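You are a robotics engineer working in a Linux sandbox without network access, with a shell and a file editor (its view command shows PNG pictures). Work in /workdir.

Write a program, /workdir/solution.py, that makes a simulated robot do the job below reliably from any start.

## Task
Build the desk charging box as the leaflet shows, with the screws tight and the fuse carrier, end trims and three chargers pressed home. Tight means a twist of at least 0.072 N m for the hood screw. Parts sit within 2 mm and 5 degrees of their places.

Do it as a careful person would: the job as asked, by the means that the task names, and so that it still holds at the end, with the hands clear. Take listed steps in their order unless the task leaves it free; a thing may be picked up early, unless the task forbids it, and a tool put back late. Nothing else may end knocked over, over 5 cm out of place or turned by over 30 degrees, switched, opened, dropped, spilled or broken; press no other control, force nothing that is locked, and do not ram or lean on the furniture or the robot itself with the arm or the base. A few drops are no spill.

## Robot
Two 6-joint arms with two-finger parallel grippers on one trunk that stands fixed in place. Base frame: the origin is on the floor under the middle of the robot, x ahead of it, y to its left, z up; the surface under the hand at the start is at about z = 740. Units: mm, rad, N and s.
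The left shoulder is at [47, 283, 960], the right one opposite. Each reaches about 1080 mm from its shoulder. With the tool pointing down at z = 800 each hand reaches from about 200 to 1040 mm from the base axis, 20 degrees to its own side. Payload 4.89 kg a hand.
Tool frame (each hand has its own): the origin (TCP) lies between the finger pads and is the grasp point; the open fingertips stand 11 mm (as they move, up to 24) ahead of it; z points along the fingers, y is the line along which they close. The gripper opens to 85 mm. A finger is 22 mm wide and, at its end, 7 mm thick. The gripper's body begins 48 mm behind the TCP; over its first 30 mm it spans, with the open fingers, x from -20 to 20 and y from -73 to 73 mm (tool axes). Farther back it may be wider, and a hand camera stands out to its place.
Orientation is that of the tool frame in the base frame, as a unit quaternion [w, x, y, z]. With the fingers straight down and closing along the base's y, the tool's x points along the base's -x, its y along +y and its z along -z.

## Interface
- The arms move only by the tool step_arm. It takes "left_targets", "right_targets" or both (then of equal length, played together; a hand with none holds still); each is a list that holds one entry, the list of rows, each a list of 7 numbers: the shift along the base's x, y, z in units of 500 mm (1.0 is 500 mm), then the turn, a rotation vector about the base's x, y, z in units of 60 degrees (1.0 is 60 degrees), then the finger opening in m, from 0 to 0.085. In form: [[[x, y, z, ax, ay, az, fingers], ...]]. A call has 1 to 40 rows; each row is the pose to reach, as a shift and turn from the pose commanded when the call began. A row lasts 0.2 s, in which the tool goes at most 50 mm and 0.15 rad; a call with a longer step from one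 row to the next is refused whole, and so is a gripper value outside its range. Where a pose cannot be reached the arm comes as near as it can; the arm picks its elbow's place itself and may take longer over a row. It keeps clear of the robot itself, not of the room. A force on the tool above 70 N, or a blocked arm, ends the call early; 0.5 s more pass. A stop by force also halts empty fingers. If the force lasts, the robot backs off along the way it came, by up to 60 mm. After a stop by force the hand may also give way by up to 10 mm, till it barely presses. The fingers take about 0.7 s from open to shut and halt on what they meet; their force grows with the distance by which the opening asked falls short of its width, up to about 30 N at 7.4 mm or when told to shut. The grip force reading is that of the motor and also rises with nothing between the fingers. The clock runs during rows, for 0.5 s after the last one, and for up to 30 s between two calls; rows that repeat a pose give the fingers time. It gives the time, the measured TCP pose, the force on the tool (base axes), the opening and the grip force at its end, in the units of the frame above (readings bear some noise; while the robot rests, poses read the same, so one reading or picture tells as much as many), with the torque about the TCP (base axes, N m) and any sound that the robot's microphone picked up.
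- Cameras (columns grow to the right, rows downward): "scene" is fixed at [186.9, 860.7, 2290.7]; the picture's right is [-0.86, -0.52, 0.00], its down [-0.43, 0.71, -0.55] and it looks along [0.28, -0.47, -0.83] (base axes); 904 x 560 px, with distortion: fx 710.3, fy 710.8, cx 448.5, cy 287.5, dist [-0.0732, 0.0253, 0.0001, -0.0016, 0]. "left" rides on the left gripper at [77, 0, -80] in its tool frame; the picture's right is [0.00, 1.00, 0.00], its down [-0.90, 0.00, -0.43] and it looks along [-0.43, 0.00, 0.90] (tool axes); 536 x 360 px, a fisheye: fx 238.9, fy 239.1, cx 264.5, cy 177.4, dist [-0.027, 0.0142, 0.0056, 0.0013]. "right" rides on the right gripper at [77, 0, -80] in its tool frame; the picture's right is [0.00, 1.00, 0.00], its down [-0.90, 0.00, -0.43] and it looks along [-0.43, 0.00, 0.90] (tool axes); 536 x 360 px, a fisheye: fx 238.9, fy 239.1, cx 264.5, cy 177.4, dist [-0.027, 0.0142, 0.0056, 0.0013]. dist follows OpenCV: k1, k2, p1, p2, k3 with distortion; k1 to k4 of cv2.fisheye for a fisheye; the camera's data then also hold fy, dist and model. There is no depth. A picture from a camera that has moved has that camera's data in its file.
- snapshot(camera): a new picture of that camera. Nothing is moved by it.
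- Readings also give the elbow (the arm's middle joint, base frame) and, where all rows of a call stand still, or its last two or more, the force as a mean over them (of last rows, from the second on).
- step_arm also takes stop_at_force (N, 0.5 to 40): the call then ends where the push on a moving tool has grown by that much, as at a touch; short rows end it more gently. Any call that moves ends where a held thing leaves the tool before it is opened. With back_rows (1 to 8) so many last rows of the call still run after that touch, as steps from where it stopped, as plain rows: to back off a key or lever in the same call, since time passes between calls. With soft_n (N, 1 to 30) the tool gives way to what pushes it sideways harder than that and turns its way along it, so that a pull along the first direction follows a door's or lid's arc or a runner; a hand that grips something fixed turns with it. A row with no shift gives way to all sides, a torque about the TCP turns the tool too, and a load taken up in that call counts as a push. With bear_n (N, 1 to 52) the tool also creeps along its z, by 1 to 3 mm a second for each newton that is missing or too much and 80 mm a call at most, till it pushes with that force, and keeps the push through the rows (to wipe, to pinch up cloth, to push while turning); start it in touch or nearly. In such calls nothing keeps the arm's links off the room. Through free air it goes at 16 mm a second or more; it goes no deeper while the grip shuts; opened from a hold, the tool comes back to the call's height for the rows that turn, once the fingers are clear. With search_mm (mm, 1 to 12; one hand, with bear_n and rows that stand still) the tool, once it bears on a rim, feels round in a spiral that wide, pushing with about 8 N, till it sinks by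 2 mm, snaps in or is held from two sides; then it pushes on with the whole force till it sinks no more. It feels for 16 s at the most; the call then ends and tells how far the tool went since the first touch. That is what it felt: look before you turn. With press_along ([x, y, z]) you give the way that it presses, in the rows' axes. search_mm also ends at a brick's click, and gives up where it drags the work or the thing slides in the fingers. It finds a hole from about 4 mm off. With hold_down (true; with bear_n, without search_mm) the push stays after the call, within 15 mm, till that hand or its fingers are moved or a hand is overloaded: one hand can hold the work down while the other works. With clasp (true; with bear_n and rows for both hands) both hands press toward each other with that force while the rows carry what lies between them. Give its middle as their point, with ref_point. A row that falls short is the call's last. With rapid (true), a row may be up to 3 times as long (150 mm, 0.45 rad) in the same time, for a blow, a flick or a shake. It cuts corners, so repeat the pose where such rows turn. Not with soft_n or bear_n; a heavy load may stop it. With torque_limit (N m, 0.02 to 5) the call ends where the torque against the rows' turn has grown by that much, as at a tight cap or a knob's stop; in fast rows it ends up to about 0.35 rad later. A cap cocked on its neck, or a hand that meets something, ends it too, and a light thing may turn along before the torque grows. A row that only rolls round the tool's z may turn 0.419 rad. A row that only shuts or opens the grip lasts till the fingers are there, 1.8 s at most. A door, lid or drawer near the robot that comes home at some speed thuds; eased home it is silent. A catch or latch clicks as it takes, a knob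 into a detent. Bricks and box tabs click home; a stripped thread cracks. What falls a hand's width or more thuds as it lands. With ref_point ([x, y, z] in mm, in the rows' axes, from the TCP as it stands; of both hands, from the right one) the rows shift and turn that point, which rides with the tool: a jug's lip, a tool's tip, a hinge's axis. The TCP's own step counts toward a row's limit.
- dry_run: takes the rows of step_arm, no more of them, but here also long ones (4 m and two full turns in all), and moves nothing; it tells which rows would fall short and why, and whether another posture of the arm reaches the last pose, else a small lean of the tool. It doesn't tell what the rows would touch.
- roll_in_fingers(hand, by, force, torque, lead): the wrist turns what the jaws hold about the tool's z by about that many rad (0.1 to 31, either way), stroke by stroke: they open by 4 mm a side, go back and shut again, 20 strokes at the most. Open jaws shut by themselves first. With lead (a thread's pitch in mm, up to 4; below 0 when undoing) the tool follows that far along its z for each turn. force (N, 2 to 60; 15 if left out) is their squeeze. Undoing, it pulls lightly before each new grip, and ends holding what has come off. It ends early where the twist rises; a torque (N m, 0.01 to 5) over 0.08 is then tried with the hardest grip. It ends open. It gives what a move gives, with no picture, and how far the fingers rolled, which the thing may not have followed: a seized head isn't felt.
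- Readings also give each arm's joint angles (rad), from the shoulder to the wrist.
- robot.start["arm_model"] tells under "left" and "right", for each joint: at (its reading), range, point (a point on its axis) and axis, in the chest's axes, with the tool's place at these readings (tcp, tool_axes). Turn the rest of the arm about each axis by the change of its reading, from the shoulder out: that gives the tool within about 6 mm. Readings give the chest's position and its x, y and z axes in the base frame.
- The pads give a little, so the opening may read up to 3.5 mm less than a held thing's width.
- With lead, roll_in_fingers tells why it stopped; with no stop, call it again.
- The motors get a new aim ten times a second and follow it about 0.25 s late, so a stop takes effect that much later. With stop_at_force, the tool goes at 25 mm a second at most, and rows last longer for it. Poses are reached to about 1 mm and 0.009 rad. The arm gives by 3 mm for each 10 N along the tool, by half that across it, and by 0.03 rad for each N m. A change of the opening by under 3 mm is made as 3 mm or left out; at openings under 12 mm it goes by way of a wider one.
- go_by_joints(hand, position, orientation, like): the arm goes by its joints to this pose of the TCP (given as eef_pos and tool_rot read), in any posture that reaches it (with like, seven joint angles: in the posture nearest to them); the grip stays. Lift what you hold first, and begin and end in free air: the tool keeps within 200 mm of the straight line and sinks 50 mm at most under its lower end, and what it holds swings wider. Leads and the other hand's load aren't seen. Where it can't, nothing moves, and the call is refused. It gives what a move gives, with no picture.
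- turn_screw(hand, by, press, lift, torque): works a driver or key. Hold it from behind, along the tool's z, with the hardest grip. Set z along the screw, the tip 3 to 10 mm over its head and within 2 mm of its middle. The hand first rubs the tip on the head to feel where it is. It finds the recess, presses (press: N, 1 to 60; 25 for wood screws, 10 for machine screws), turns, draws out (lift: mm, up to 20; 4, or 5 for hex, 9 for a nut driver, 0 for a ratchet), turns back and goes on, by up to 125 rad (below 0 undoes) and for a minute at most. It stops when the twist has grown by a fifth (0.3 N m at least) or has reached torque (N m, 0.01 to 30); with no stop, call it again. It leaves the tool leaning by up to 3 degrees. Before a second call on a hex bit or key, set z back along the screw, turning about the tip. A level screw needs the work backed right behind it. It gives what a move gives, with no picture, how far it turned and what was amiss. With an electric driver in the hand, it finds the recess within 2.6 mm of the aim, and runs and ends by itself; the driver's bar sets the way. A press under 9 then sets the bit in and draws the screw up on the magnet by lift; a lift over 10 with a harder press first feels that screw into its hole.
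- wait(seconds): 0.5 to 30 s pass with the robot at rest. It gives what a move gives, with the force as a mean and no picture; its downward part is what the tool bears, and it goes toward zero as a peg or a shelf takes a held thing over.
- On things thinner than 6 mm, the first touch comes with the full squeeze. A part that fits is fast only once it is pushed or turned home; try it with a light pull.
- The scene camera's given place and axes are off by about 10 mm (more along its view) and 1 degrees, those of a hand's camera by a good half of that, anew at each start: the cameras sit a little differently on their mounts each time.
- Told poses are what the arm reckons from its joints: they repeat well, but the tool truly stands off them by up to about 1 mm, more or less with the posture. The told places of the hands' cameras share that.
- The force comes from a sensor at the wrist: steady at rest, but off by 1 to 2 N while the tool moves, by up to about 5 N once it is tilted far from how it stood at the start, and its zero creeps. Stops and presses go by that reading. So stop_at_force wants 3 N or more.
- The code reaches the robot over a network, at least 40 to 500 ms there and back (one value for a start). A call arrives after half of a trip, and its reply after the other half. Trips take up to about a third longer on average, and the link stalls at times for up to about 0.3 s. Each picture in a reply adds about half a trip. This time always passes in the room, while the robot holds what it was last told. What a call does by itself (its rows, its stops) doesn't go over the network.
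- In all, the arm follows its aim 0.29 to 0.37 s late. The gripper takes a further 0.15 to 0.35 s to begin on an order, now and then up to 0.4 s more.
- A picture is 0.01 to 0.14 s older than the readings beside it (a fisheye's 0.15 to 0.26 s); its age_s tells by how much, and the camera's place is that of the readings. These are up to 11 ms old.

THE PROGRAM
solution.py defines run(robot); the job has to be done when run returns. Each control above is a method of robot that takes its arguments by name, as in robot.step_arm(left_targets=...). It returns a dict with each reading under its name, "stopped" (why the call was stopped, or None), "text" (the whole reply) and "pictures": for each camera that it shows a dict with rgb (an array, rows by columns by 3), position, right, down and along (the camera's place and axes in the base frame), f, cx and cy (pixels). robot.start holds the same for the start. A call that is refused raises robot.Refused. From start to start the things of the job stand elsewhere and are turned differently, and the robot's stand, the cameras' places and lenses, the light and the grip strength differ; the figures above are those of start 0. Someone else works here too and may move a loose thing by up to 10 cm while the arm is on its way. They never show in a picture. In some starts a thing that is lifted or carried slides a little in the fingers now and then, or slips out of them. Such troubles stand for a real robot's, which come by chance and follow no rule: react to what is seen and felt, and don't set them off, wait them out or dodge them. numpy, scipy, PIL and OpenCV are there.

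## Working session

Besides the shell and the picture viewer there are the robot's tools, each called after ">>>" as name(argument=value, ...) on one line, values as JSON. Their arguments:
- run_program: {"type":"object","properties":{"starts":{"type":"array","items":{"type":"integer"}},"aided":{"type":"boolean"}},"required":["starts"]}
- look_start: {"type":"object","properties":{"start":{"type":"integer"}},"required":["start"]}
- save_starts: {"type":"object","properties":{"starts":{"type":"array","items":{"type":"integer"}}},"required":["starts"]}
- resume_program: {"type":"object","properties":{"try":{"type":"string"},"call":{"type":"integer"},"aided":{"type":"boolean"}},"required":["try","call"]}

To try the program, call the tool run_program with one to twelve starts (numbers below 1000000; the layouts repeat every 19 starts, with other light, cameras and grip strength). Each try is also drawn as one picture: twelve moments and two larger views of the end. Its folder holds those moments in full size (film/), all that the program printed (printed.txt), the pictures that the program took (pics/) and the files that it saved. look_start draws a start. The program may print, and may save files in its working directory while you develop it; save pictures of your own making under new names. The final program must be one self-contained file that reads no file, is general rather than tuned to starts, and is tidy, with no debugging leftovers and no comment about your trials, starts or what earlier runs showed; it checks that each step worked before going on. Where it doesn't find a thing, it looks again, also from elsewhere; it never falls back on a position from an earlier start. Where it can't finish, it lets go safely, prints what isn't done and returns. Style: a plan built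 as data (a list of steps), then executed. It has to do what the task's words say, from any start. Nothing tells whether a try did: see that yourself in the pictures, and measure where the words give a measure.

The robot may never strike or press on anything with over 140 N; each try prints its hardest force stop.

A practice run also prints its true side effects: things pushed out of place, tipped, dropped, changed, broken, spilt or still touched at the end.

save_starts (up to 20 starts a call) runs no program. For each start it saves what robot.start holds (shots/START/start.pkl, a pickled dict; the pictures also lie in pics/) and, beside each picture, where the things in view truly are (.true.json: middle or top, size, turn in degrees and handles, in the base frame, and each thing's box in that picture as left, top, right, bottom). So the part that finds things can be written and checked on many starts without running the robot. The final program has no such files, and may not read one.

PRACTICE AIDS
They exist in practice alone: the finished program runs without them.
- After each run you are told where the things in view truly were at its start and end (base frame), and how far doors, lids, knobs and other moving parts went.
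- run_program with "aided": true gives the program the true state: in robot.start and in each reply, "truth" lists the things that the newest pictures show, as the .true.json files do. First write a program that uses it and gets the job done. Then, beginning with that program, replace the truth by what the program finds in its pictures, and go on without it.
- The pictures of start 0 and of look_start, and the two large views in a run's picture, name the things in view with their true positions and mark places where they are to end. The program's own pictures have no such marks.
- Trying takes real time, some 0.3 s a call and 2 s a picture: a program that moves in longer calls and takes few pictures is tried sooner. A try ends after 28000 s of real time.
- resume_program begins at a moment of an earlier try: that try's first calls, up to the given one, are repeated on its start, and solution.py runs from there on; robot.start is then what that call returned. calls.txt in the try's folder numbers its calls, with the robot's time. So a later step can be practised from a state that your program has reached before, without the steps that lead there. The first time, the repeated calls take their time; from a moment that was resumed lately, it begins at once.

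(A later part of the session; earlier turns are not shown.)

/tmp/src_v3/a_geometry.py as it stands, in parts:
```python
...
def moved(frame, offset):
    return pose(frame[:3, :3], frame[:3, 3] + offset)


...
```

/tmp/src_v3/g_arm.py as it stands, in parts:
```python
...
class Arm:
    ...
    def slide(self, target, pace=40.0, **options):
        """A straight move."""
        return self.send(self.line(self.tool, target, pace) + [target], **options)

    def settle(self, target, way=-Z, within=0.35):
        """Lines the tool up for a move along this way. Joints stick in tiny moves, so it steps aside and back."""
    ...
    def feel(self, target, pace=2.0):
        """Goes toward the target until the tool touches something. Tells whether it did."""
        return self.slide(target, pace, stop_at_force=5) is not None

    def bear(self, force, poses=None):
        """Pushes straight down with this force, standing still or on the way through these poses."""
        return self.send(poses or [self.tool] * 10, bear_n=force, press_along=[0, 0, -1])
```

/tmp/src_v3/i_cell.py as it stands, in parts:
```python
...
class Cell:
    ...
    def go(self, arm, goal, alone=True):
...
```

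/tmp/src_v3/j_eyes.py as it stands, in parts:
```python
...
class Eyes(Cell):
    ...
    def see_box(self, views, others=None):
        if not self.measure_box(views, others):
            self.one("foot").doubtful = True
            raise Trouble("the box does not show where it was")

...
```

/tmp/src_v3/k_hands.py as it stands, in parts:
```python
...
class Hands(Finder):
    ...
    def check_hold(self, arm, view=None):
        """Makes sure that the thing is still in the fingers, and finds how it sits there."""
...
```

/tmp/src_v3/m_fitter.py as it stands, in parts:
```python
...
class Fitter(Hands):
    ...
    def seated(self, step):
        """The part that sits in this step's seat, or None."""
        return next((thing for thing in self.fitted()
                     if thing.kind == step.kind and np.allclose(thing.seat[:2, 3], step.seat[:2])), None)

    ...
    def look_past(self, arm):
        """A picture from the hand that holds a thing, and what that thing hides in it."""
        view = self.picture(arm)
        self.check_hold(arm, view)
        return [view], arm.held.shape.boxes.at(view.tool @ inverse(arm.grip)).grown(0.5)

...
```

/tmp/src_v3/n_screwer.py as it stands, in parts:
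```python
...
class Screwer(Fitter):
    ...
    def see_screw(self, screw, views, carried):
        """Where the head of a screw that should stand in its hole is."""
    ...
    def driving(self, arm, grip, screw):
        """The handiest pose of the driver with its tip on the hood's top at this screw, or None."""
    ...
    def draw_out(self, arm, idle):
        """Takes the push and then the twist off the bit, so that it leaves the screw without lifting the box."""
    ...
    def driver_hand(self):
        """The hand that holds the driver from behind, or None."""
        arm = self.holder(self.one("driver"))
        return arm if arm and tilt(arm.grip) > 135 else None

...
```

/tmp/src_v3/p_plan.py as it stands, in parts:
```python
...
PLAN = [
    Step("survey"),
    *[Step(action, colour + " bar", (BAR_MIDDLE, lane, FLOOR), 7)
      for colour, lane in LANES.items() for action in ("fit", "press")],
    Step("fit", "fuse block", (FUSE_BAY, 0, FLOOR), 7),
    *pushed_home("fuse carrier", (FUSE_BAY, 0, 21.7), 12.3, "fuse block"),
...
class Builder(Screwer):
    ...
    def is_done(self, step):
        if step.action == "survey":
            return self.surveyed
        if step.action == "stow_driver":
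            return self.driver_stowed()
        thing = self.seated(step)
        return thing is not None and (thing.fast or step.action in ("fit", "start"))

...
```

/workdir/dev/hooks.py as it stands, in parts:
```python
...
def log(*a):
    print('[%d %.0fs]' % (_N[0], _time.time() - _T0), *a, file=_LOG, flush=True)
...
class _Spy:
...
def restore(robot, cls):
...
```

```bash
cd /workdir; for r in runs/038_* runs/045_* runs/044_*; do grep -E "\] small|\] examine (socket|switch|usb|charger|fuse|trim)" $r/log.txt | python3 -c "
import sys,re
for l in sys.stdin:
    m=re.findall(r'([a-z][a-z ]*?) (\d\.\d\d)',l.split(']',1)[1].replace('small ','').replace('examine ',''))
    k,s=max(m,key=lambda x:float(x[1]))
    if 'screw' not in k and 0.3<float(s)<0.58: print('$r'[5:],l.strip())
"; done
```

```text
038_start108 [39 307s] small usb 0.54 [745.3  97.7 783.1] y90.7 t180.0
038_start108 [56 368s] small switch 0.39 [864.9 268.9 755.9] y-18.9 t0.0
038_start110 [34 290s] small fuse block 0.55 [597.9 275.8 759. ] y-25.5 t90.0
038_start110 [55 357s] small switch 0.45 [737.8 305.1 756. ] y-74.9 t16.5
038_start110 [294 787s] examine fuse carrier 0.55 [ 532.5 -281.2  740. ] y-90.2 t0.0
038_start99 [89 521s] small socket 0.33 [955.9 281.7 790.8] y105.9 t124.8
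045_start129 [34 366s] small fuse block 0.56 [597.6 276.2 759. ] y-4.8 t90.0
045_start129 [55 453s] small switch 0.43 [739.9 294.7 786.6] y-164.7 t111.6
045_start132 [79 661s] small charger 0.24 socket 0.33 [884.  303.9 766.8] y-91.3 t76.8
045_start132 [96 749s] small socket 0.43 [979.6 273.2 758.8] y84.2 t103.2
045_start132 [304 1193s] examine fuse carrier 0.52 [ 546.6 -391.1  740. ] y-1.8 t0.0
045_start136 [54 387s] small switch 0.48 [650.4 413.7 740. ] y-175.2 t0.0
045_start137 [53 466s] small switch 0.46 [802.7 299.7 754.6] y-54.2 t8.4
045_start137 [86 719s] small charger 0.24 socket 0.31 [898.2 312.2 774.1] y-145.2 t124.8
045_start137 [103 803s] small socket 0.33 [976.2 336.9 756.5] y79.0 t115.1
045_start139 [54 398s] small switch 0.48 [713.8 430.7 749.7] y27.8 t18.3
045_start140 [95 695s] small socket 0.38 [915.5 303.4 787.5] y-68.6 t115.4
045_start140 [100 729s] small socket 0.45 [833.1 226.2 778.9] y-86.7 t89.2
045_start140 [104 752s] small socket 0.45 [812.8 293.4 767.1] y-87.0 t90.0
044_start125 [82 412s] small charger 0.33 socket 0.57 [857.1 292.9 762.4] y1.7 t90.0
044_start127 [59 293s] small switch 0.42 [857.9 272.6 751.9] y-17.4 t13.4
```

```bash
cd /workdir; cat src/f_tchart.py; grep -n "socket" src/c_parts.py | head
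```

```text
# ---------------------------------------------------------------- finding things in wide pictures

def table_grey(views):
    """The colour in which one camera shows the table."""
    points = grid(np.arange(500, 950, 8), np.arange(-520, 520, 8), [TABLE]).reshape(-1, 3)
    colours = np.concatenate([sample(view.image, view.project(points[view.sees(points)])) for view in views]) + 1
    tints = np.diff(np.log(colours))
    plain = (abs(tints).max(1) < 0.22) & (colours.mean(1) > 0.6 * np.median(colours.mean(1)))
    for within in (0.1, 0.05):
        plain &= abs(tints - np.median(tints[plain], axis=0)).max(1) < within
    return np.median(colours[plain], axis=0) - 1


def edge_field(image):
    """For each pixel a complex number: how clear the edge is there, at twice the angle of its normal."""
    image = cv2.GaussianBlur(image, (0, 0), 0.7)
    first, second = np.gradient(image, axis=(0, 1))
    field = ((first + 1j * second) ** 2).sum(2) / (1.5 + 0.015 * image.mean(2)) ** 2
    return field / (abs(field) + 4)


def pigment(view, colour):
    """From 0 to 1, how much each pixel looks like a piece of a part of this colour."""
    scale = view.lens.focal[0] / (view.eye[2] - TABLE)
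    if colour == "brass":
        return yellow_spots(view, (0, 0), view.lens.size, scale)
    colours = cv2.GaussianBlur(view.image, (0, 0), 0.6) / view.white
    if colour != "white":
        return likeness(colours, colour)
    light, pale = colours.mean(2), likeness(colours, "white")
    table = cv2.blur(light * pale, (91, 91)) / (cv2.blur(pale, (91, 91)) + 1e-3)
    plain = cv2.erode(np.maximum(pale, likeness(colours, "black")), np.ones((7, 7)))
    lines = cv2.blur(abs(edge_field(view.image)).astype(np.float32) ** 4 * plain, (9, 9))
    marked = pale * np.clip(4 * lines + np.clip(5 * (light / (table + 1e-3) - 1.06), 0, 0.8), 0, 1)
    disc = cv2.getStructuringElement(cv2.MORPH_ELLIPSE, (2 * int(9 * scale) + 1,) * 2)
    return cv2.morphologyEx(cv2.morphologyEx(marked, cv2.MORPH_CLOSE, disc[2:-2, 2:-2]), cv2.MORPH_OPEN, disc)


class Chart:
    """Pictures laid over each other on level planes; they agree on what really lies at a plane's height."""

    def __init__(self, views, frame, xs, ys, cell=3.0):
        self.views, self.cell = views, cell
        self.frame = flat(*frame[:2, 3], 0, heading(frame))
        cells = grid(np.arange(*xs, cell), np.arange(*ys, cell), [0])[:, :, 0]
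        self.plane = carry(self.frame, cells).astype(np.float32)
        self.rays = [view.rays(grid(*[np.arange(0.5, size, 2) for size in view.lens.size]).transpose(1, 0, 2))
                     for view in views]
        self.pigments = {}
        self.cover(Boxes())

    def cover(self, boxes):
        """Leaves out the pixels that show the robot or these boxes."""
        self.open = [view.sees(view.eye + 2000 * rays.reshape(-1, 3), Boxes.union([view.screens.grown(2), boxes]))
                     .reshape(rays.shape[:2]).astype(np.float32) for view, rays in zip(self.views, self.rays)]

    def blend(self, height, values, doubt=0.15):
        """The mean of values(view, pixels) over the views, for each cell at this height."""
        points, total, count = self.plane + np.float32((0, 0, height)), 0.0, doubt
        for view, shown in zip(self.views, self.open):
            pixels, toward = view.project(points), view.eye - points
            weight = sample(shown, pixels / 2) * view.lens.covers(pixels)
            weight *= np.minimum(1.5, 350 ** 2 * toward[..., 2] / np.linalg.norm(toward, axis=2) ** 3)
            total, count = total + weight * values(view, pixels), count + weight
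        return total / count

    def tint(self, height, colour, doubt=0.15):
        if colour not in self.pigments:
            self.pigments[colour] = {view: pigment(view, colour).astype(np.float32) for view in self.views}
        pigments = self.pigments[colour]
        return self.blend(height, lambda view, pixels: sample(pigments[view], pixels), doubt).astype(np.float32)

    def scan(self, shape, rest, allowed=1.0):
        """Slides and turns a large shape, resting in this way, over the chart. Gives the best score and its pose."""
        shape = Shape(shape.recipe[0], twins=shape.twins[1:], spacing=shape.spacing)
        skin, points, alongs = carry(rest, shape.skin), carry(rest, shape.points), shape.alongs @ rest[:3, :3].T
        up = shape.normals @ rest[2, :3] > 0.9
        heights, counts = np.unique(skin[up, 2].round(), return_counts=True)
        height = heights[counts.argmax()]
        up &= abs(skin[:, 2] - height) < 1
        rim = (abs(points[:, 2] - height) < 1) & (abs(alongs[:, 2]) < 0.1) & (shape.marks > 0.5)
        colour = np.bincount(shape.tints[up]).argmax()
        tint = self.tint(height, shape.colours[colour])
        lines = self.blend(height, lambda view, pixels: edge_field(sample(view.image, pixels)))
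        maps = [cv2.GaussianBlur(layer.astype(np.float32), (0, 0), 0.8) for layer in (lines.real, lines.imag)]
        half, best = int(np.hypot(*points[:, :2].T).max() / self.cell) + 2, (-1.0, None)

        def matched(image, where, weights):
            kernel = np.zeros((2 * half + 1,) * 2, np.float32)
            np.add.at(kernel, tuple((np.round(where[:, :2] / self.cell).astype(int) + half).T), weights / len(where))
            return cv2.filter2D(image, -1, kernel, borderType=cv2.BORDER_CONSTANT)

        for yaw in np.arange(0, 360 / len(shape.twins), min(6.0, 400 / shape.radius)):
            spin = turn(Z, yaw)
            across = -(carry(spin, alongs[rim]) @ (1, 1j, 0)) ** 2
            score = sum(matched(image, carry(spin, points[rim]), part)
                        for image, part in zip(maps, (across.real, across.imag)))
            score *= matched(tint, carry(spin, skin[up & (shape.tints == colour)]), 1.0) * allowed
            if score.max() > best[0]:
                best = score.max(), flat(*self.plane.reshape(-1, 3)[score.argmax()], heading(self.frame) + yaw) @ rest
        return best

    def blob(self, colour, size, heights, tried):
        """The likeliest point, away from the tried ones, for something of this colour and size, or None."""
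        votes = np.array([cv2.GaussianBlur(self.tint(height, colour, 0.6), (0, 0), size / 4 / self.cell)
                          for height in heights])
        best = votes.max(0)
        for point in tried:
            best[np.linalg.norm(self.plane[..., :2] - point[:2], axis=2) < 0.7 * size + 4] = 0
        log("  blob", colour, "%.2f" % best.max(), self.plane.reshape(-1, 3)[best.argmax()][:2].round())
        return self.plane.reshape(-1, 3)[best.argmax()].astype(float) if best.max() > 0.12 else None

    def crease(self, axis):
        """Where along this axis of the chart a dark line runs across it at the table's height, or None."""
        light = self.blend(TABLE, lambda view, pixels: sample(view.image, pixels).mean(2) / view.white.mean(), 1e-6)
        beside = np.minimum(np.roll(light, 4, axis), np.roll(light, -4, axis))
        seen = np.minimum(light, beside) > 0.1
        depth = np.clip((beside - light) / (beside + 0.05), 0, 0.1) * seen
        depth = (depth.sum(1 - axis) / (seen.sum(1 - axis) + 60))[4:-4]
        line = np.take(self.plane, depth.argmax() + 4, axis)[0]
        return carry(inverse(self.frame), line)[axis] if depth.max() > 0.02 else None
72:    "socket": module_shape("white", holes=PINS),
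98:COUNTS = {"socket": 3, "trim": 2, "charger": 3, "screw": 4}
```

```bash
cd /workdir; for s in 132 140; do echo == $s; grep -E "blob white|small (charger|socket)|examine socket|take socket|TROUBLE|searching|STEP fit socket" runs/045_start$s/log.txt | cut -c1-140 | head -50; done; grep -o "socket module middle [^;]*" runs/045_start1{32,40}/*.txt | head -20
```

```text
== 132
[59 504s]   blob white 0.77 [663. 321.]
[64 528s] small charger 0.43 socket 0.79 [672.1 320.4 745.9] y72.2 t17.4
[64 534s]   blob white 0.77 [ 823. -295.]
[70 582s] small charger 0.88 socket 0.42 [ 827.1 -292.2  753.8] y-90.1 t0.0
[70 587s]   blob white 0.76 [ 825. -362.]
[74 619s] small charger 0.75 socket 0.37 [ 827.1 -360.4  754.2] y-90.1 t0.0
[74 624s]   blob white 0.76 [913. 267.]
[79 661s] small charger 0.24 socket 0.33 [884.  303.9 766.8] y-91.3 t76.8
[79 666s]   blob white 0.74 [ 820. -432.]
[86 695s] small charger 0.88 socket 0.40 [ 827.2 -428.3  754.2] y-90.1 t0.0
[86 698s]   blob white 0.73 [943. 355.]
[92 730s] small socket 0.75 [942.5 362.4 745.8] y-120.9 t17.0
[92 731s]   blob white 0.66 [948. 275.]
[96 749s] small socket 0.43 [979.6 273.2 758.8] y84.2 t103.2
[293 1166s] TROUBLE fit fuse carrier the fuse carrier has slid too far in the fingers
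[371 1336s] STEP fit socket (-18, 0, 8.0) 0
[371 1337s] take socket left 44.8 [ 8.   0.  32.8] y180.0 t150.0 7.0
[396 1399s] STEP fit socket (34, 0, 8.0) 0
[396 1400s] take socket left 44.8 [ 0.  0. 34.] y180.0 t180.0 7.0
[422 1456s] STEP fit socket (86, 0, 8.0) 0
[422 1456s] take socket left 44.8 [  0.  -35.4  28. ] y90.0 t90.0 7.0
[426 1464s] TROUBLE fit socket the socket does not show where it was
[426 1464s] STEP fit socket (86, 0, 8.0) 1
[432 1476s] examine socket 0.00 [977.1 276.2 767.3] y-107.6 t110.3
[432 1476s] searching socket
[438 1485s]   blob white 0.81 [896. 320.]
[443 1494s] small socket 0.80 [894.4 318.  751.1] y0.4 t0.0
[443 1494s] take socket left 44.8 [ 0.  0. 34.] y180.0 t180.0 7.0
[451 1506s] TROUBLE fit socket the socket left the fingers
[451 1506s] STEP fit socket (86, 0, 8.0) 2
[452 1507s] searching socket
[459 1516s]   blob white 0.71 [707. 138.]
[463 1527s] small socket 0.61 [709.3 140.7 781. ] y142.8 t180.0
[463 1529s] take socket right 44.8 [ 0.  0. -7.] y180.0 t0.0 7.0
== 140
[58 408s]   blob white 0.78 [845. 219.]
[62 424s] small charger 0.45 socket 0.76 [852.  220.6 752. ] y-86.8 t0.0
[62 425s]   blob white 0.77 [ 780. -412.]
[68 469s] small charger 0.85 socket 0.39 [ 777.1 -410.   754.2] y-90.0 t0.0
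[68 473s]   blob white 0.76 [847. 284.]
[74 526s] small charger 0.21 socket 0.20 [847.8 247.9 750.8] y-82.3 t13.3
[74 529s]   blob white 0.76 [867. 374.]
[78 568s] small charger 0.45 socket 0.75 [863.7 369.5 752. ] y-77.5 t0.0
[78 573s]   blob white 0.76 [ 773. -479.]
[84 615s] small charger 0.88 socket 0.42 [ 777.4 -477.8  754.4] y-89.9 t0.0
[84 620s]   blob white 0.71 [ 779. -342.]
[90 656s] small charger 0.81 socket 0.38 [ 777.2 -341.9  754.4] y-89.9 t0.0
[90 659s]   blob white 0.51 [880. 299.]
[95 695s] small socket 0.38 [915.5 303.4 787.5] y-68.6 t115.4
[95 698s]   blob white 0.47 [875. 262.]
[100 729s] small socket 0.45 [833.1 226.2 778.9] y-86.7 t89.2
[100 732s]   blob white 0.38 [820. 261.]
[104 752s] small socket 0.45 [812.8 293.4 767.1] y-87.0 t90.0
[366 1337s] STEP fit socket (-18, 0, 8.0) 0
[366 1338s] take socket left 44.8 [ 0.  0. 34.] y-0.0 t180.0 7.0
[397 1408s] STEP fit socket (34, 0, 8.0) 0
[397 1409s] take socket left 44.8 [ 0.  0. 34.] y-0.0 t180.0 7.0
[421 1468s] STEP fit socket (86, 0, 8.0) 0
[421 1469s] take socket left 44.8 [ 0.  12.4 28. ] y90.0 t90.0 7.0
[423 1473s] TROUBLE fit socket the socket does not show where it was
[423 1473s] STEP fit socket (86, 0, 8.0) 1
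[428 1483s] examine socket 0.80 [790.8 291.8 752. ] y-87.2 t0.0
[428 1483s] take socket left 44.8 [ 0.  0. 34.] y-0.0 t180.0 7.0
[886 2410s] TROUBLE fit charger the charger left the fingers
[887 2411s] searching charger
[893 2419s]   blob white 0.62 [ 699. -225.]
[898 2429s] small charger 0.63 [ 700.4 -244.1  788. ] y-6.7 t180.0
```

```bash
cd /workdir; sed -n '/^class Arm/,$p' src/g_arm.py; grep -n -A14 "def jiggle" src/*.py; cat dev/build.sh dev/full.py; ls runs/045_start130 | grep state | tail -22
```

```text
class Arm:
    """One arm: its readings, its kinematics and the rows that move it."""

    def __init__(self, robot, name):
        self.robot, self.name = robot, name
        self.sign = -1 if name == "left" else 1
        model = robot.start["arm_model"][name]
        self.base = np.array(robot.start["chest position"]) + model["point"][0]
        self.limits = np.delete(np.array(model["range"]), 2, axis=0) + (0.06, -0.06)
        self.limits[2, 1], self.limits[4] = 2.7, (0.3, 2.58)    # bent farther, the arm would meet itself
        self.barred = []                                        # postures that it turned out not to reach
        self.asked = OPEN
        self.mount, self.white = MOUNT, np.full(3, 140.0)
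        self.held = self.grip = self.width = None
        self.read(robot.start)

    def read(self, reply):
        w, x, y, z = reply[self.name + "_tool_rot"]
        self.tool = pose(Rotation.from_quat([x, y, z, w]).as_matrix(), reply[self.name + "_eef_pos"])
        self.opening = float(reply[self.name + "_gripper_width"])
        self.force = np.array(reply[self.name + "_wrist_force"], float)
        self.torque = np.array(reply[self.name + "_wrist_torque"], float)
        self.text = reply.get("text", "")
        self.joints = np.delete(np.array(reply[self.name + "_joint angles"], float), 2)
        return reply

    def solve(self, tool):
        """Joint angles for a tool pose, elbow up; None where it is out of reach."""
        along = tool[:3, 2]
        wrist = tool[:3, 3] - TOOL_LENGTH * along - self.base
        radius = np.hypot(*wrist[:2])
        if radius < 2 * WRIST_ASIDE:
            return None
        azimuth = np.arctan2(wrist[1], wrist[0]) - np.arcsin(self.sign * WRIST_ASIDE / radius)
        ahead, aside = np.array([[np.cos(azimuth), np.sin(azimuth), 0], [-np.sin(azimuth), np.cos(azimuth), 0]])
        link = unit(np.cross(along, aside))
        out, up = (wrist - WRIST_AHEAD * link) @ ahead, (wrist - WRIST_AHEAD * link)[2]
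        bend = (out ** 2 + up ** 2 - UPPER_ARM ** 2 - FOREARM ** 2) / (2 * UPPER_ARM * FOREARM)
        if abs(bend) > 1:
            return None
        elbow = np.arccos(bend)
        lift = np.arctan2(out, up) - np.arctan2(FOREARM * np.sin(elbow), UPPER_ARM + FOREARM * bend)
        joints = np.array([self.sign * azimuth, lift, elbow, lift + elbow - np.arctan2(-link[2], link @ ahead),
                           np.arccos(np.clip(self.sign * along @ aside, -1, 1)),
                           self.sign * np.arctan2(link @ tool[:3, 1], -link @ tool[:3, 0])])
        allowed = ((joints >= self.limits[:, 0]) & (joints <= self.limits[:, 1])).all()
        return joints if allowed and all(abs(joints - other)[:5].max() > 0.12 for other in self.barred) else None

    def _frames(self, joints):
        swing, lift, elbow, pitch, yaw, roll = joints
        plane = pose(None, self.base) @ turn(Z, np.degrees(self.sign * swing))
        upper = plane @ turn(Y, np.degrees(lift))
        fore = upper @ shift(z=UPPER_ARM) @ turn(Y, np.degrees(elbow))
        wrist = fore @ shift(z=FOREARM) @ turn(Y, -np.degrees(pitch))
        lean = turn(X, self.sign * (90 - np.degrees(yaw)))
        flange = wrist @ shift(WRIST_AHEAD, self.sign * WRIST_ASIDE) @ lean @ DOWN
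        return upper, fore, wrist, flange @ turn(Z, self.sign * np.degrees(roll)) @ shift(z=TOOL_LENGTH)

    def forward(self, joints):
        return self._frames(joints)[-1]

    def links(self, joints):
        """Boxes round upper arm, forearm and wrist."""
        upper, fore, wrist, tool = self._frames(joints)
        s = self.sign
        return Boxes.union([
            Boxes.spanning([(-55, 55, s * 80, s * 200, -60, UPPER_ARM + 60)]).at(upper),
            Boxes.spanning([(-42, 42, -45, 45, -55, FOREARM)]).at(fore),
            Boxes.spanning([(-40, 40, -s * 60, s * 85, -40, 40), (-58, 60, s * 87, s * 167, -40, 40)]).at(wrist),
            Boxes.spanning([(-38, 38, -38, 38, -TOOL_LENGTH - 58, -150)]).at(tool)])

    def above(self, tool):
        return self.tool[2, 3] - tool[2, 3]

    def load(self):
        """What the hand holds, in the tool frame."""
        return Boxes() if self.held is None else self.held.shape.bulk.at(inverse(self.grip))

    def body(self):
        return Boxes.union([self.links(self.joints), hand_boxes(self.opening).at(self.tool), self.load().at(self.tool)])

    def holds(self, width):
        return max(width - 4.5, EMPTY) < self.opening < width + 2.5

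    def check_fingers(self):
        """Notes it if the held thing has left the fingers or turned between them."""
        thing, gone = self.held, self.opening < EMPTY or "left the tool" in self.text
        if thing is None or (self.holds(self.width) and not gone):
            return
        if not gone:
            self.width = self.opening + 1
            raise Trouble(f"the {thing.kind} turned in the fingers")
        thing.place, thing.lost, self.held = self.tool @ inverse(self.grip), True, None
        raise Trouble(f"the {thing.kind} left the fingers")

    def line(self, start, end, pace=40.0):
        distance, angle = gap(start, end)
        count = int(max(distance / pace, angle / 7.5)) + 1
        return [between(start, end, (k + 1) / count) for k in range(count)]

    def sweep(self, start, end):
        """Joint angles on the straight way between two postures, one for each row."""
        fine = [self.forward(joints) for joints in np.linspace(start, end, 7)]
        steps = np.array([gap(a, b) for a, b in zip(fine, fine[1:])])
        count = int(6 * (steps / (43, 7.8)).max()) + 1
        return list(np.linspace(start, end, count + 1)[1:])

    def send(self, poses, **options):
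        """Plays poses as rows. Gives why it stopped, or None."""
        for first in range(0, len(poses), 20):
            rows = [[*(p[:3, 3] - self.tool[:3, 3]) / 500, *rotation_vector(p @ inverse(self.tool)) / (np.pi / 3),
                     self.asked / 1000] for p in poses[first:first + 20]]
            reply = self.read(self.robot.step_arm(**{self.name + "_targets": [np.array(rows).tolist()]}, **options))
            self.check_fingers()
            if reply["stopped"]:
                return reply["stopped"]
            if first + 20 < len(poses) and gap(self.tool, poses[first + 19])[0] > 6:
                return "fell short"
        return None

    def slide(self, target, pace=40.0, **options):
        """A straight move."""
        return self.send(self.line(self.tool, target, pace) + [target], **options)

    def settle(self, target, way=-Z, within=0.35):
        """Lines the tool up for a move along this way. Joints stick in tiny moves, so it steps aside and back."""
        aside = moved(target, 1.5 * unit(np.cross(Z, target[:3, 3] - self.base)) - 3 * way)
        for _ in range(3):
            miss = (self.tool - target)[:3, 3]
            log("    settle", miss.round(1))
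            lined_up = np.linalg.norm(np.cross(miss, way)) < within and gap(self.tool, target)[1] < 0.4
            if lined_up and abs(miss @ way) < 1.2:
                return
            self.send([*self.line(self.tool, aside, 10), aside, between(aside, target, 0.6), target])

    def fingers(self, opening):
        self.asked = float(np.clip(opening, 0, OPEN))
        self.send([self.tool] * 3)

    def feel(self, target, pace=2.0):
        """Goes toward the target until the tool touches something. Tells whether it did."""
        return self.slide(target, pace, stop_at_force=5) is not None

    def bear(self, force, poses=None):
        """Pushes straight down with this force, standing still or on the way through these poses."""
        return self.send(poses or [self.tool] * 10, bear_n=force, press_along=[0, 0, -1])
src/m_fitter.py:94:    def jiggle(self, arm, radius, force=5):
src/m_fitter.py-95-        """Under a light push, moves the held thing round in small circles so that it can drop into its seat."""
src/m_fitter.py-96-        ring = [radius * min(1, a / 3) * np.array([np.cos(a), np.sin(a), 0]) for a in np.linspace(0, 4 * np.pi, 17)]
src/m_fitter.py-97-        arm.bear(force, [moved(arm.tool, offset) for offset in ring] + [arm.tool] * 2)
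src/m_fitter.py-98-
src/m_fitter.py-99-    def lower(self, arm, goal, entered):
src/m_fitter.py-100-        """Lowers the held part until it rests; jiggles it unless it has entered. Gives its height over the seat."""
src/m_fitter.py-101-        if not arm.feel(moved(goal, -5 * Z)):
src/m_fitter.py-102-            return -np.inf
src/m_fitter.py-103-        log("  touch", (arm.tool - goal)[:3, 3].round(1))
src/m_fitter.py-104-        arm.bear(8)
src/m_fitter.py-105-        log("  bear", (arm.tool - goal)[:3, 3].round(1), arm.force)
src/m_fitter.py-106-        for radius in (1.0, 2.0):
src/m_fitter.py-107-            if arm.above(goal) > entered:
src/m_fitter.py-108-                self.jiggle(arm, radius)
#!/bin/bash
# build.sh [extra dev files... | state.pkl]  -> solution.py
cd /workdir; cat src/*.py > solution.py
for f in "$@"; do
  if [[ $f == *.pkl ]]; then echo "_STATE = '$(base64 -w0 $f)'" >> solution.py; else cat $f >> solution.py; fi
done
python3 -c "import ast;ast.parse(open('/workdir/solution.py').read())" && wc -l solution.py


def log_done(c, step):
    if step.action == 'survey':
        for t in c.things:
            if t.kind in _NAME.values(): log('VS', t.kind, versus(c, t))
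    elif step.kind: log('DONE', step, versus(c, c.seated(step)))
    import resource; log('RSS', resource.getrusage(0).ru_maxrss // 1000)
    snap(c)
def run(robot):
    robot = _Spy(robot); c = restore(robot, Builder) if _STATE else Builder(robot)
    try:
        left = c.build(PLAN); c.finish(); print('LEFT %d' % len(left) if left else 'BUILT'); log('END', len(left))
    except Exception:
        log(_tb.format_exc()); print(_tb.format_exc()[-300:])
    snap(c)
state_0506.pkl
state_0533.pkl
state_0556.pkl
state_0626.pkl
state_0698.pkl
state_0777.pkl
state_0809.pkl
state_0825.pkl
state_0930.pkl
state_0945.pkl
state_0959.pkl
state_0987.pkl
state_0995.pkl
state_1021.pkl
state_1029.pkl
state_1060.pkl
state_1068.pkl
state_1098.pkl
state_1106.pkl
state_1132.pkl
state_1140.pkl
state_1141.pkl
```

```bash
cd /workdir; cp -r src /tmp/src_v4; cat dev/hooks.py | head -80; cat > dev/exp_hop.py <<'E'


def log_done(c, step): pass
def run(robot):
    robot = _Spy(robot); self = restore(robot, Builder)
    try:
        step = next(s for s in PLAN if not self.is_done(s))
        screw, arm = self.seated(step), self.driver_hand()
        place = self.driving(arm, arm.grip, screw)
        self.go(arm, moved(place, 38 * Z) @ arm.grip)
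        views, carried = self.look_past(arm)
        self.see_box(views, carried)
        nominal = screw.place[:2, 3].copy()
        place[:2, 3] = self.see_screw(screw, views, carried)
        log('HEAD-nominal', (place[:2, 3] - nominal).round(2))
        arm.slide(moved(place, 14 * Z) @ arm.grip, pace=8)
        self.check_hold(arm)
        aims = sorted([np.array([x, y, 0.]) for x in (-2.4, -1.2, 0, 1.2, 2.4) for y in (-2.4, -1.2, 0, 1.2, 2.4)], key=np.linalg.norm)
        for i, aside in enumerate(aims):
            goal = moved(place, aside) @ arm.grip
            arm.settle(moved(goal, (14 if i == 0 else 8) * Z))
            idle = arm.torque[2]
            arm.feel(moved(goal, -2 * Z), pace=1)
            t = (arm.tool - place @ arm.grip)[:3, 3].round(1)
            for _ in range(3 if i == 0 else 2):
                arm.bear(14)
                if 'click' in arm.text: break
            log('AIM', aside[:2], 'touch', t, 'drive', (arm.tool - place @ arm.grip)[:3, 3].round(1), round(arm.torque[2] - idle, 2), 'click' in arm.text)
            self.draw_out(arm, idle)
        self.check_hold(arm)
    except Exception:
        log(_tb.format_exc()); print(_tb.format_exc()[-300:])
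E
dev/build.sh dev/hooks.py dev/exp_hop.py runs/045_start130/state_0825.pkl
```

```text
# ======== dev hooks
import time as _time, pickle as _pickle, traceback as _tb, os as _os
np.set_printoptions(suppress=True, linewidth=200, precision=2)
_T0 = _time.time(); _N = [0, 0]; _LOG = open('log.txt', 'w'); _TRUTH = {}
def log(*a):
    print('[%d %.0fs]' % (_N[0], _time.time() - _T0), *a, file=_LOG, flush=True)
def desc(T): return '%s y%.1f t%.1f' % (T[:3, 3].round(1), heading(T), tilt(T))
def rel(A, B):
    r = inverse(A) @ B; return '%s %s' % (r[:3, 3].round(2), np.degrees(rotation_vector(r)).round(1))
class _Spy:
    def __init__(s, r): s._r = r; s.start = r.start; s.Refused = r.Refused; s.seen = list(r.start.get('truth') or []); s.truth = []
    def __getattr__(s, k):
        f = getattr(s._r, k)
        def g(**kw):
            o = f(**kw); _N[0] += 1; s.last = o
            if o.get('truth'): s.truth = o['truth']; s.seen = o['truth'] + [t for t in getattr(s, 'seen', []) if all(t['name'] != u['name'] or np.linalg.norm(np.subtract(t['centre'], u['centre'])) > 8 for u in o['truth'])]
            if k == 'snapshot': return o
            h = kw.get('hand') or ('left' if 'left_targets' in kw else 'right' if 'right_targets' in kw else None)
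            opt = {a: b for a, b in kw.items() if not a.endswith('_targets')}
            n = len(kw[h + '_targets'][0]) if k == 'step_arm' else ''
            extra = [l for l in o['text'].split('\n') if l and not l.startswith(('left_', 'right_', 'chest', 'time', 'truth')) and 'joints allow' not in l]
            hs = [h] if h else ['left', 'right']
            log('   ', k, n, opt or '', *['%s %s F%s M%s w%s g%s' % (h[0], o[h + '_eef_pos'], o[h + '_wrist_force'], o[h + '_wrist_torque'], o[h + '_gripper_width'], o[h + '_grasp_force']) for h in hs if h + '_eef_pos' in o], 't', o.get('time'), ('STOP ' + str(o['stopped'])) if o['stopped'] else '', ' | '.join(extra)[:600])
            return o
        return g
_picture = Cell.picture
def _pic(self, arm):
    v = _picture(self, arm); v.n = _N[1]; _N[1] += 1
    p = dict(v.picture); p['rgb'] = None
    _pickle.dump(dict(pic=p, png=cv2.imencode('.png', v.picture['rgb'])[1], tool=v.tool, mount=arm.mount, white=arm.white, hand=arm.name, screens=vars(v.screens), opening=arm.opening,
        things=[(t.kind, t.place) for t in self.lying()], held=[(a.held.kind, a.tool @ inverse(a.grip)) for a in self.arms if a.held is not None], truth=getattr(self.robot, 'truth', None), call=_N[0]), open('w%03d.pkl' % v.n, 'wb'))
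    log('    picture', v.n, arm.name)
    return v
Cell.picture = _pic
_STATE = None
def snap(c, **extra):
    idx = lambda t: None if t is None else c.things.index(t)
    d = dict(things=[{k: v for k, v in vars(t).items() if k != 'views'} for t in c.things], room=vars(c.room),
        arms=[dict(mount=a.mount, white=a.white, asked=a.asked, held=idx(a.held), grip=a.grip, width=a.width) for a in c.arms],
        start={k: c.robot.start[k] for k in ('arm_model', 'chest position')}, extra=extra, call=_N[0],
        more={k: v for k, v in vars(c).items() if k not in ('robot', 'left', 'right', 'arms', 'things', 'room') and k in ('table','driver_home','surveyed')})
    _pickle.dump(d, open('state_%04d.pkl' % _N[0], 'wb')); log('snap', _N[0], extra)
def restore(robot, cls):
    import base64
    d = _pickle.loads(base64.b64decode(_STATE)); robot.start = {**d['start'], **robot.start}; _N[0] = d['call']
    c = cls(robot); c.room = Boxes(**d['room']); c.things = [Thing(**t) for t in d['things']]; vars(c).update(d.get('more', {}))
    for a, s in zip(c.arms, d['arms']):
        vars(a).update(s); a.held = None if s['held'] is None else c.things[s['held']]
    c.extra = d['extra']
    return c

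_NAME={'charging box foot':'foot','green busbar':'green bar','brown busbar':'brown bar','blue busbar':'blue bar','fuse block':'fuse block','switch module':'switch','socket module':'socket','usb module':'usb','window hood':'hood','fuse carrier':'fuse carrier','hood screw':'screw','end trim':'trim','cube charger':'charger'}
def versus(c, t):
    """how a thing's believed pose differs from the nearest truth seen"""
    T = [u for u in c.robot.seen if _NAME.get(u['name']) == t.kind]
    if not T: return 'no truth'
    u = min(T, key=lambda u: np.linalg.norm(u['centre'] - t.centre)); k = 360 // len(t.shape.twins)
    return 'd%s yaw %.0f tilt %.0f/%.0f' % ((t.centre - u['centre']).round(1), (heading(t.place) - u['yaw'] + k / 2) % k - k / 2, tilt(t.place), u['tilt'])
3166 solution.py
```

>>> resume_program(try="045_start130", call=825)

```text
start 130: the program ran to its end; ended at 2316 s after 220 calls; force stops 0; side effects: driver block power is still touched; picture: runs/047_start130/film.png
truly, at the start (base frame, mm): charging box foot middle [627.0, 120.0, 762.0], turned -110.0 degrees; green busbar middle [791.0, 76.0, 767.0], turned -89.0 degrees; brown busbar middle [827.0, 76.0, 771.0], turned -89.0 degrees; blue busbar middle [863.0, 77.0, 771.0], turned -89.0 degrees; fuse block middle [691.0, 547.0, 760.0], turned -53.0 degrees; switch module middle [807.0, 592.0, 766.0], turned 100.0 degrees; socket module middle [895.0, 495.0, 772.0], turned -90.0 degrees; socket module middle [830.0, 452.0, 772.0], turned -179.0 degrees; socket module middle [895.0, 365.0, 772.0], turned -90.0 degrees; usb module middle [795.0, 380.0, 772.0], turned -90.0 degrees; window hood middle [927.0, 78.0, 775.0], turned -89.0 degrees; fuse carrier middle [677.0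, 371.0, 758.0], turned -154.0 degrees; hood screw middle [832.0, -145.0, 748.0], turned 53.0 degrees; hood screw middle [690.0, -214.0, 760.0], turned -90.0 degrees; hood screw middle [737.0, -249.0, 756.0], turned -117.0 degrees; hood screw middle [657.0, -314.0, 743.0], turned -81.0 degrees
truly, at the end (base frame, mm): charging box foot middle [626.0, 120.0, 762.0], turned -110.0 degrees; green busbar middle [615.0, 89.0, 753.0], turned -110.0 degrees; brown busbar middle [603.0, 93.0, 757.0], turned 70.0 degrees; blue busbar middle [626.0, 85.0, 757.0], turned 70.0 degrees; fuse block middle [667.0, 232.0, 761.0], turned 70.0 degrees; switch module middle [649.0, 186.0, 770.0], turned -110.0 degrees; socket module middle [615.0, 88.0, 768.0], turned -110.0 degrees; socket module middle [632.0, 137.0, 768.0], turned -110.0 degrees; socket module middle [597.0, 39.0, 768.0], turned -110.0 degrees; usb module middle [579.0, -9.0, 768.0], turned 70.0 degrees; window hood middle [623.0, 112.0, 771.0], turned -110.0 degrees; fuse carrier middle [667.0, 232.0, 776.0], turned -110.0 degrees; hood screw middle [666.0, 276.0, 783.0], turned -167.0 degrees; end trim middle [747.0, -200.0, 758.0], turned 0.0 degrees; end trim middle [747.0, -295.0, 758.0], turned 0.0 degrees; cube charger middle [827.0, -192.0, 778.0], turned -90.0 degrees
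```

```bash
cd /workdir; ls runs | tail -3; grep -E "AIM|HEAD|in hand|Trace|Error" runs/047_start130/log.txt | cut -c1-160; cat runs/047_start130/printed.txt
```

```text
046_start151
046_start152
047_start130
[827 894s]   in hand 0.71 [ 0.31  0.09 -0.02] [ 0.  -0.1 -0.1]
[827 895s] HEAD 0.76 [ 1.02 -1.01 -0.  ] [ 0. -0. -0.]
[827 895s] HEAD-nominal [-1.29 -0.62]
[829 898s]   in hand 0.71 [0.15 0.02 0.02] [ 0.  -0.1 -0. ]
[833 910s] AIM [0. 0.] touch [ 0.1 -0.1  6.5] drive [0.3 1.3 0.4] 0.63 True
[844 931s] AIM [-1.2  0. ] touch [-1.   0.1  1.3] drive [-0.8  0.2  0.8] 0.23 False
[855 951s] AIM [ 0.  -1.2] touch [-0.1 -0.8  3.8] drive [ 0.2 -1.2  3.7] -0.04 False
[863 966s] AIM [0.  1.2] touch [0.3 1.1 0.4] drive [-0.2  0.9  0.3] 0.47 True
[872 982s] AIM [1.2 0. ] touch [1.1 0.  1. ] drive [1.4 0.7 0.2] 0.4 True
[884 1006s] AIM [-1.2 -1.2] touch [-1.3 -0.7  3.5] drive [-1.1 -1.3  3.5] -0.05 False
[890 1021s] AIM [-1.2  1.2] touch [-1.4  1.1  3. ] drive [-1.5  2.   0.3] 0.45 True
[901 1054s] AIM [ 1.2 -1.2] touch [ 1.  -0.9  3.4] drive [ 2.  -1.3  3.4] 0.02 False
[907 1075s] AIM [1.2 1.2] touch [1.4 1.8 1.5] drive [1.6 2.2 0.1] 0.47 True
[917 1107s] AIM [-2.4  0. ] touch [-2.4 -0.6 -0.8] drive [-2.   1.7 -1.3] -0.01 False
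[926 1137s] AIM [ 0.  -2.4] touch [ 0.2 -3.3 -1.1] drive [ 0.5 -3.7 -1.1] 0.0 False
[933 1161s] AIM [0.  2.4] touch [-0.3  2.6  2.8] drive [-0.2  4.  -2. ] -0.07 False
[942 1187s] AIM [2.4 0. ] touch [ 2.1  0.1 -1.7] drive [ 2.5  2.2 -2.6] -0.01 False
[951 1213s] AIM [-2.4 -1.2] touch [-2.5 -1.4 -2.4] drive [-2.4  0.1 -2.5] -0.06 False
[960 1241s] AIM [-2.4  1.2] touch [-2.   1.  -1.5] drive [ -3.1   3.3 -50.4] -0.03 False
[969 1272s] AIM [-1.2 -2.4] touch [-0.9 -2.3 -2.2] drive [ -1.   -0.6 -51.7] 0.01 False
[976 1285s] AIM [-1.2  2.4] touch [-0.9  2.5 -1.3] drive [ -1.7   4.3 -55.6] -0.06 False
[985 1306s] AIM [ 1.2 -2.4] touch [ 1.9 -3.2 -1.7] drive [  1.8  -2.1 -60. ] -0.12 False
[992 1323s] AIM [1.2 2.4] touch [ 1.4  2.8 -2. ] drive [  1.1   3.4 -66.4] -0.14 False
[1000 1343s] AIM [ 2.4 -1.2] touch [ 2.7 -1.4 -2.1] drive [  2.1  -1.  -77.9] 0.04 False
[1009 1363s] AIM [2.4 1.2] touch [ 2.4  1.  -2.3] drive [  2.5   0.9 -93.8] 0.03 False
[1017 1381s] AIM [-2.4 -2.4] touch [-2.  -2.1 -1.7] drive [  -1.4   -2.5 -103.5] 0.0 False
[1024 1399s] AIM [-2.4  2.4] touch [-2.6  2.3 -2.2] drive [  -2.2    1.6 -110.6] 0.02 False
[1032 1417s] AIM [ 2.4 -2.4] touch [ 2.8 -2.6 -1.7] drive [   3.4   -2.6 -118.3] 0.01 False
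[1041 1439s] AIM [2.4 2.4] touch [ 2.2  2.2 -1.3] drive [   2.1    2.7 -119.1] -0.03 False
[1045 1446s]   in hand 0.25 [-29.99  -1.55  -1.39] [-0.4  7.2  0.6]
```

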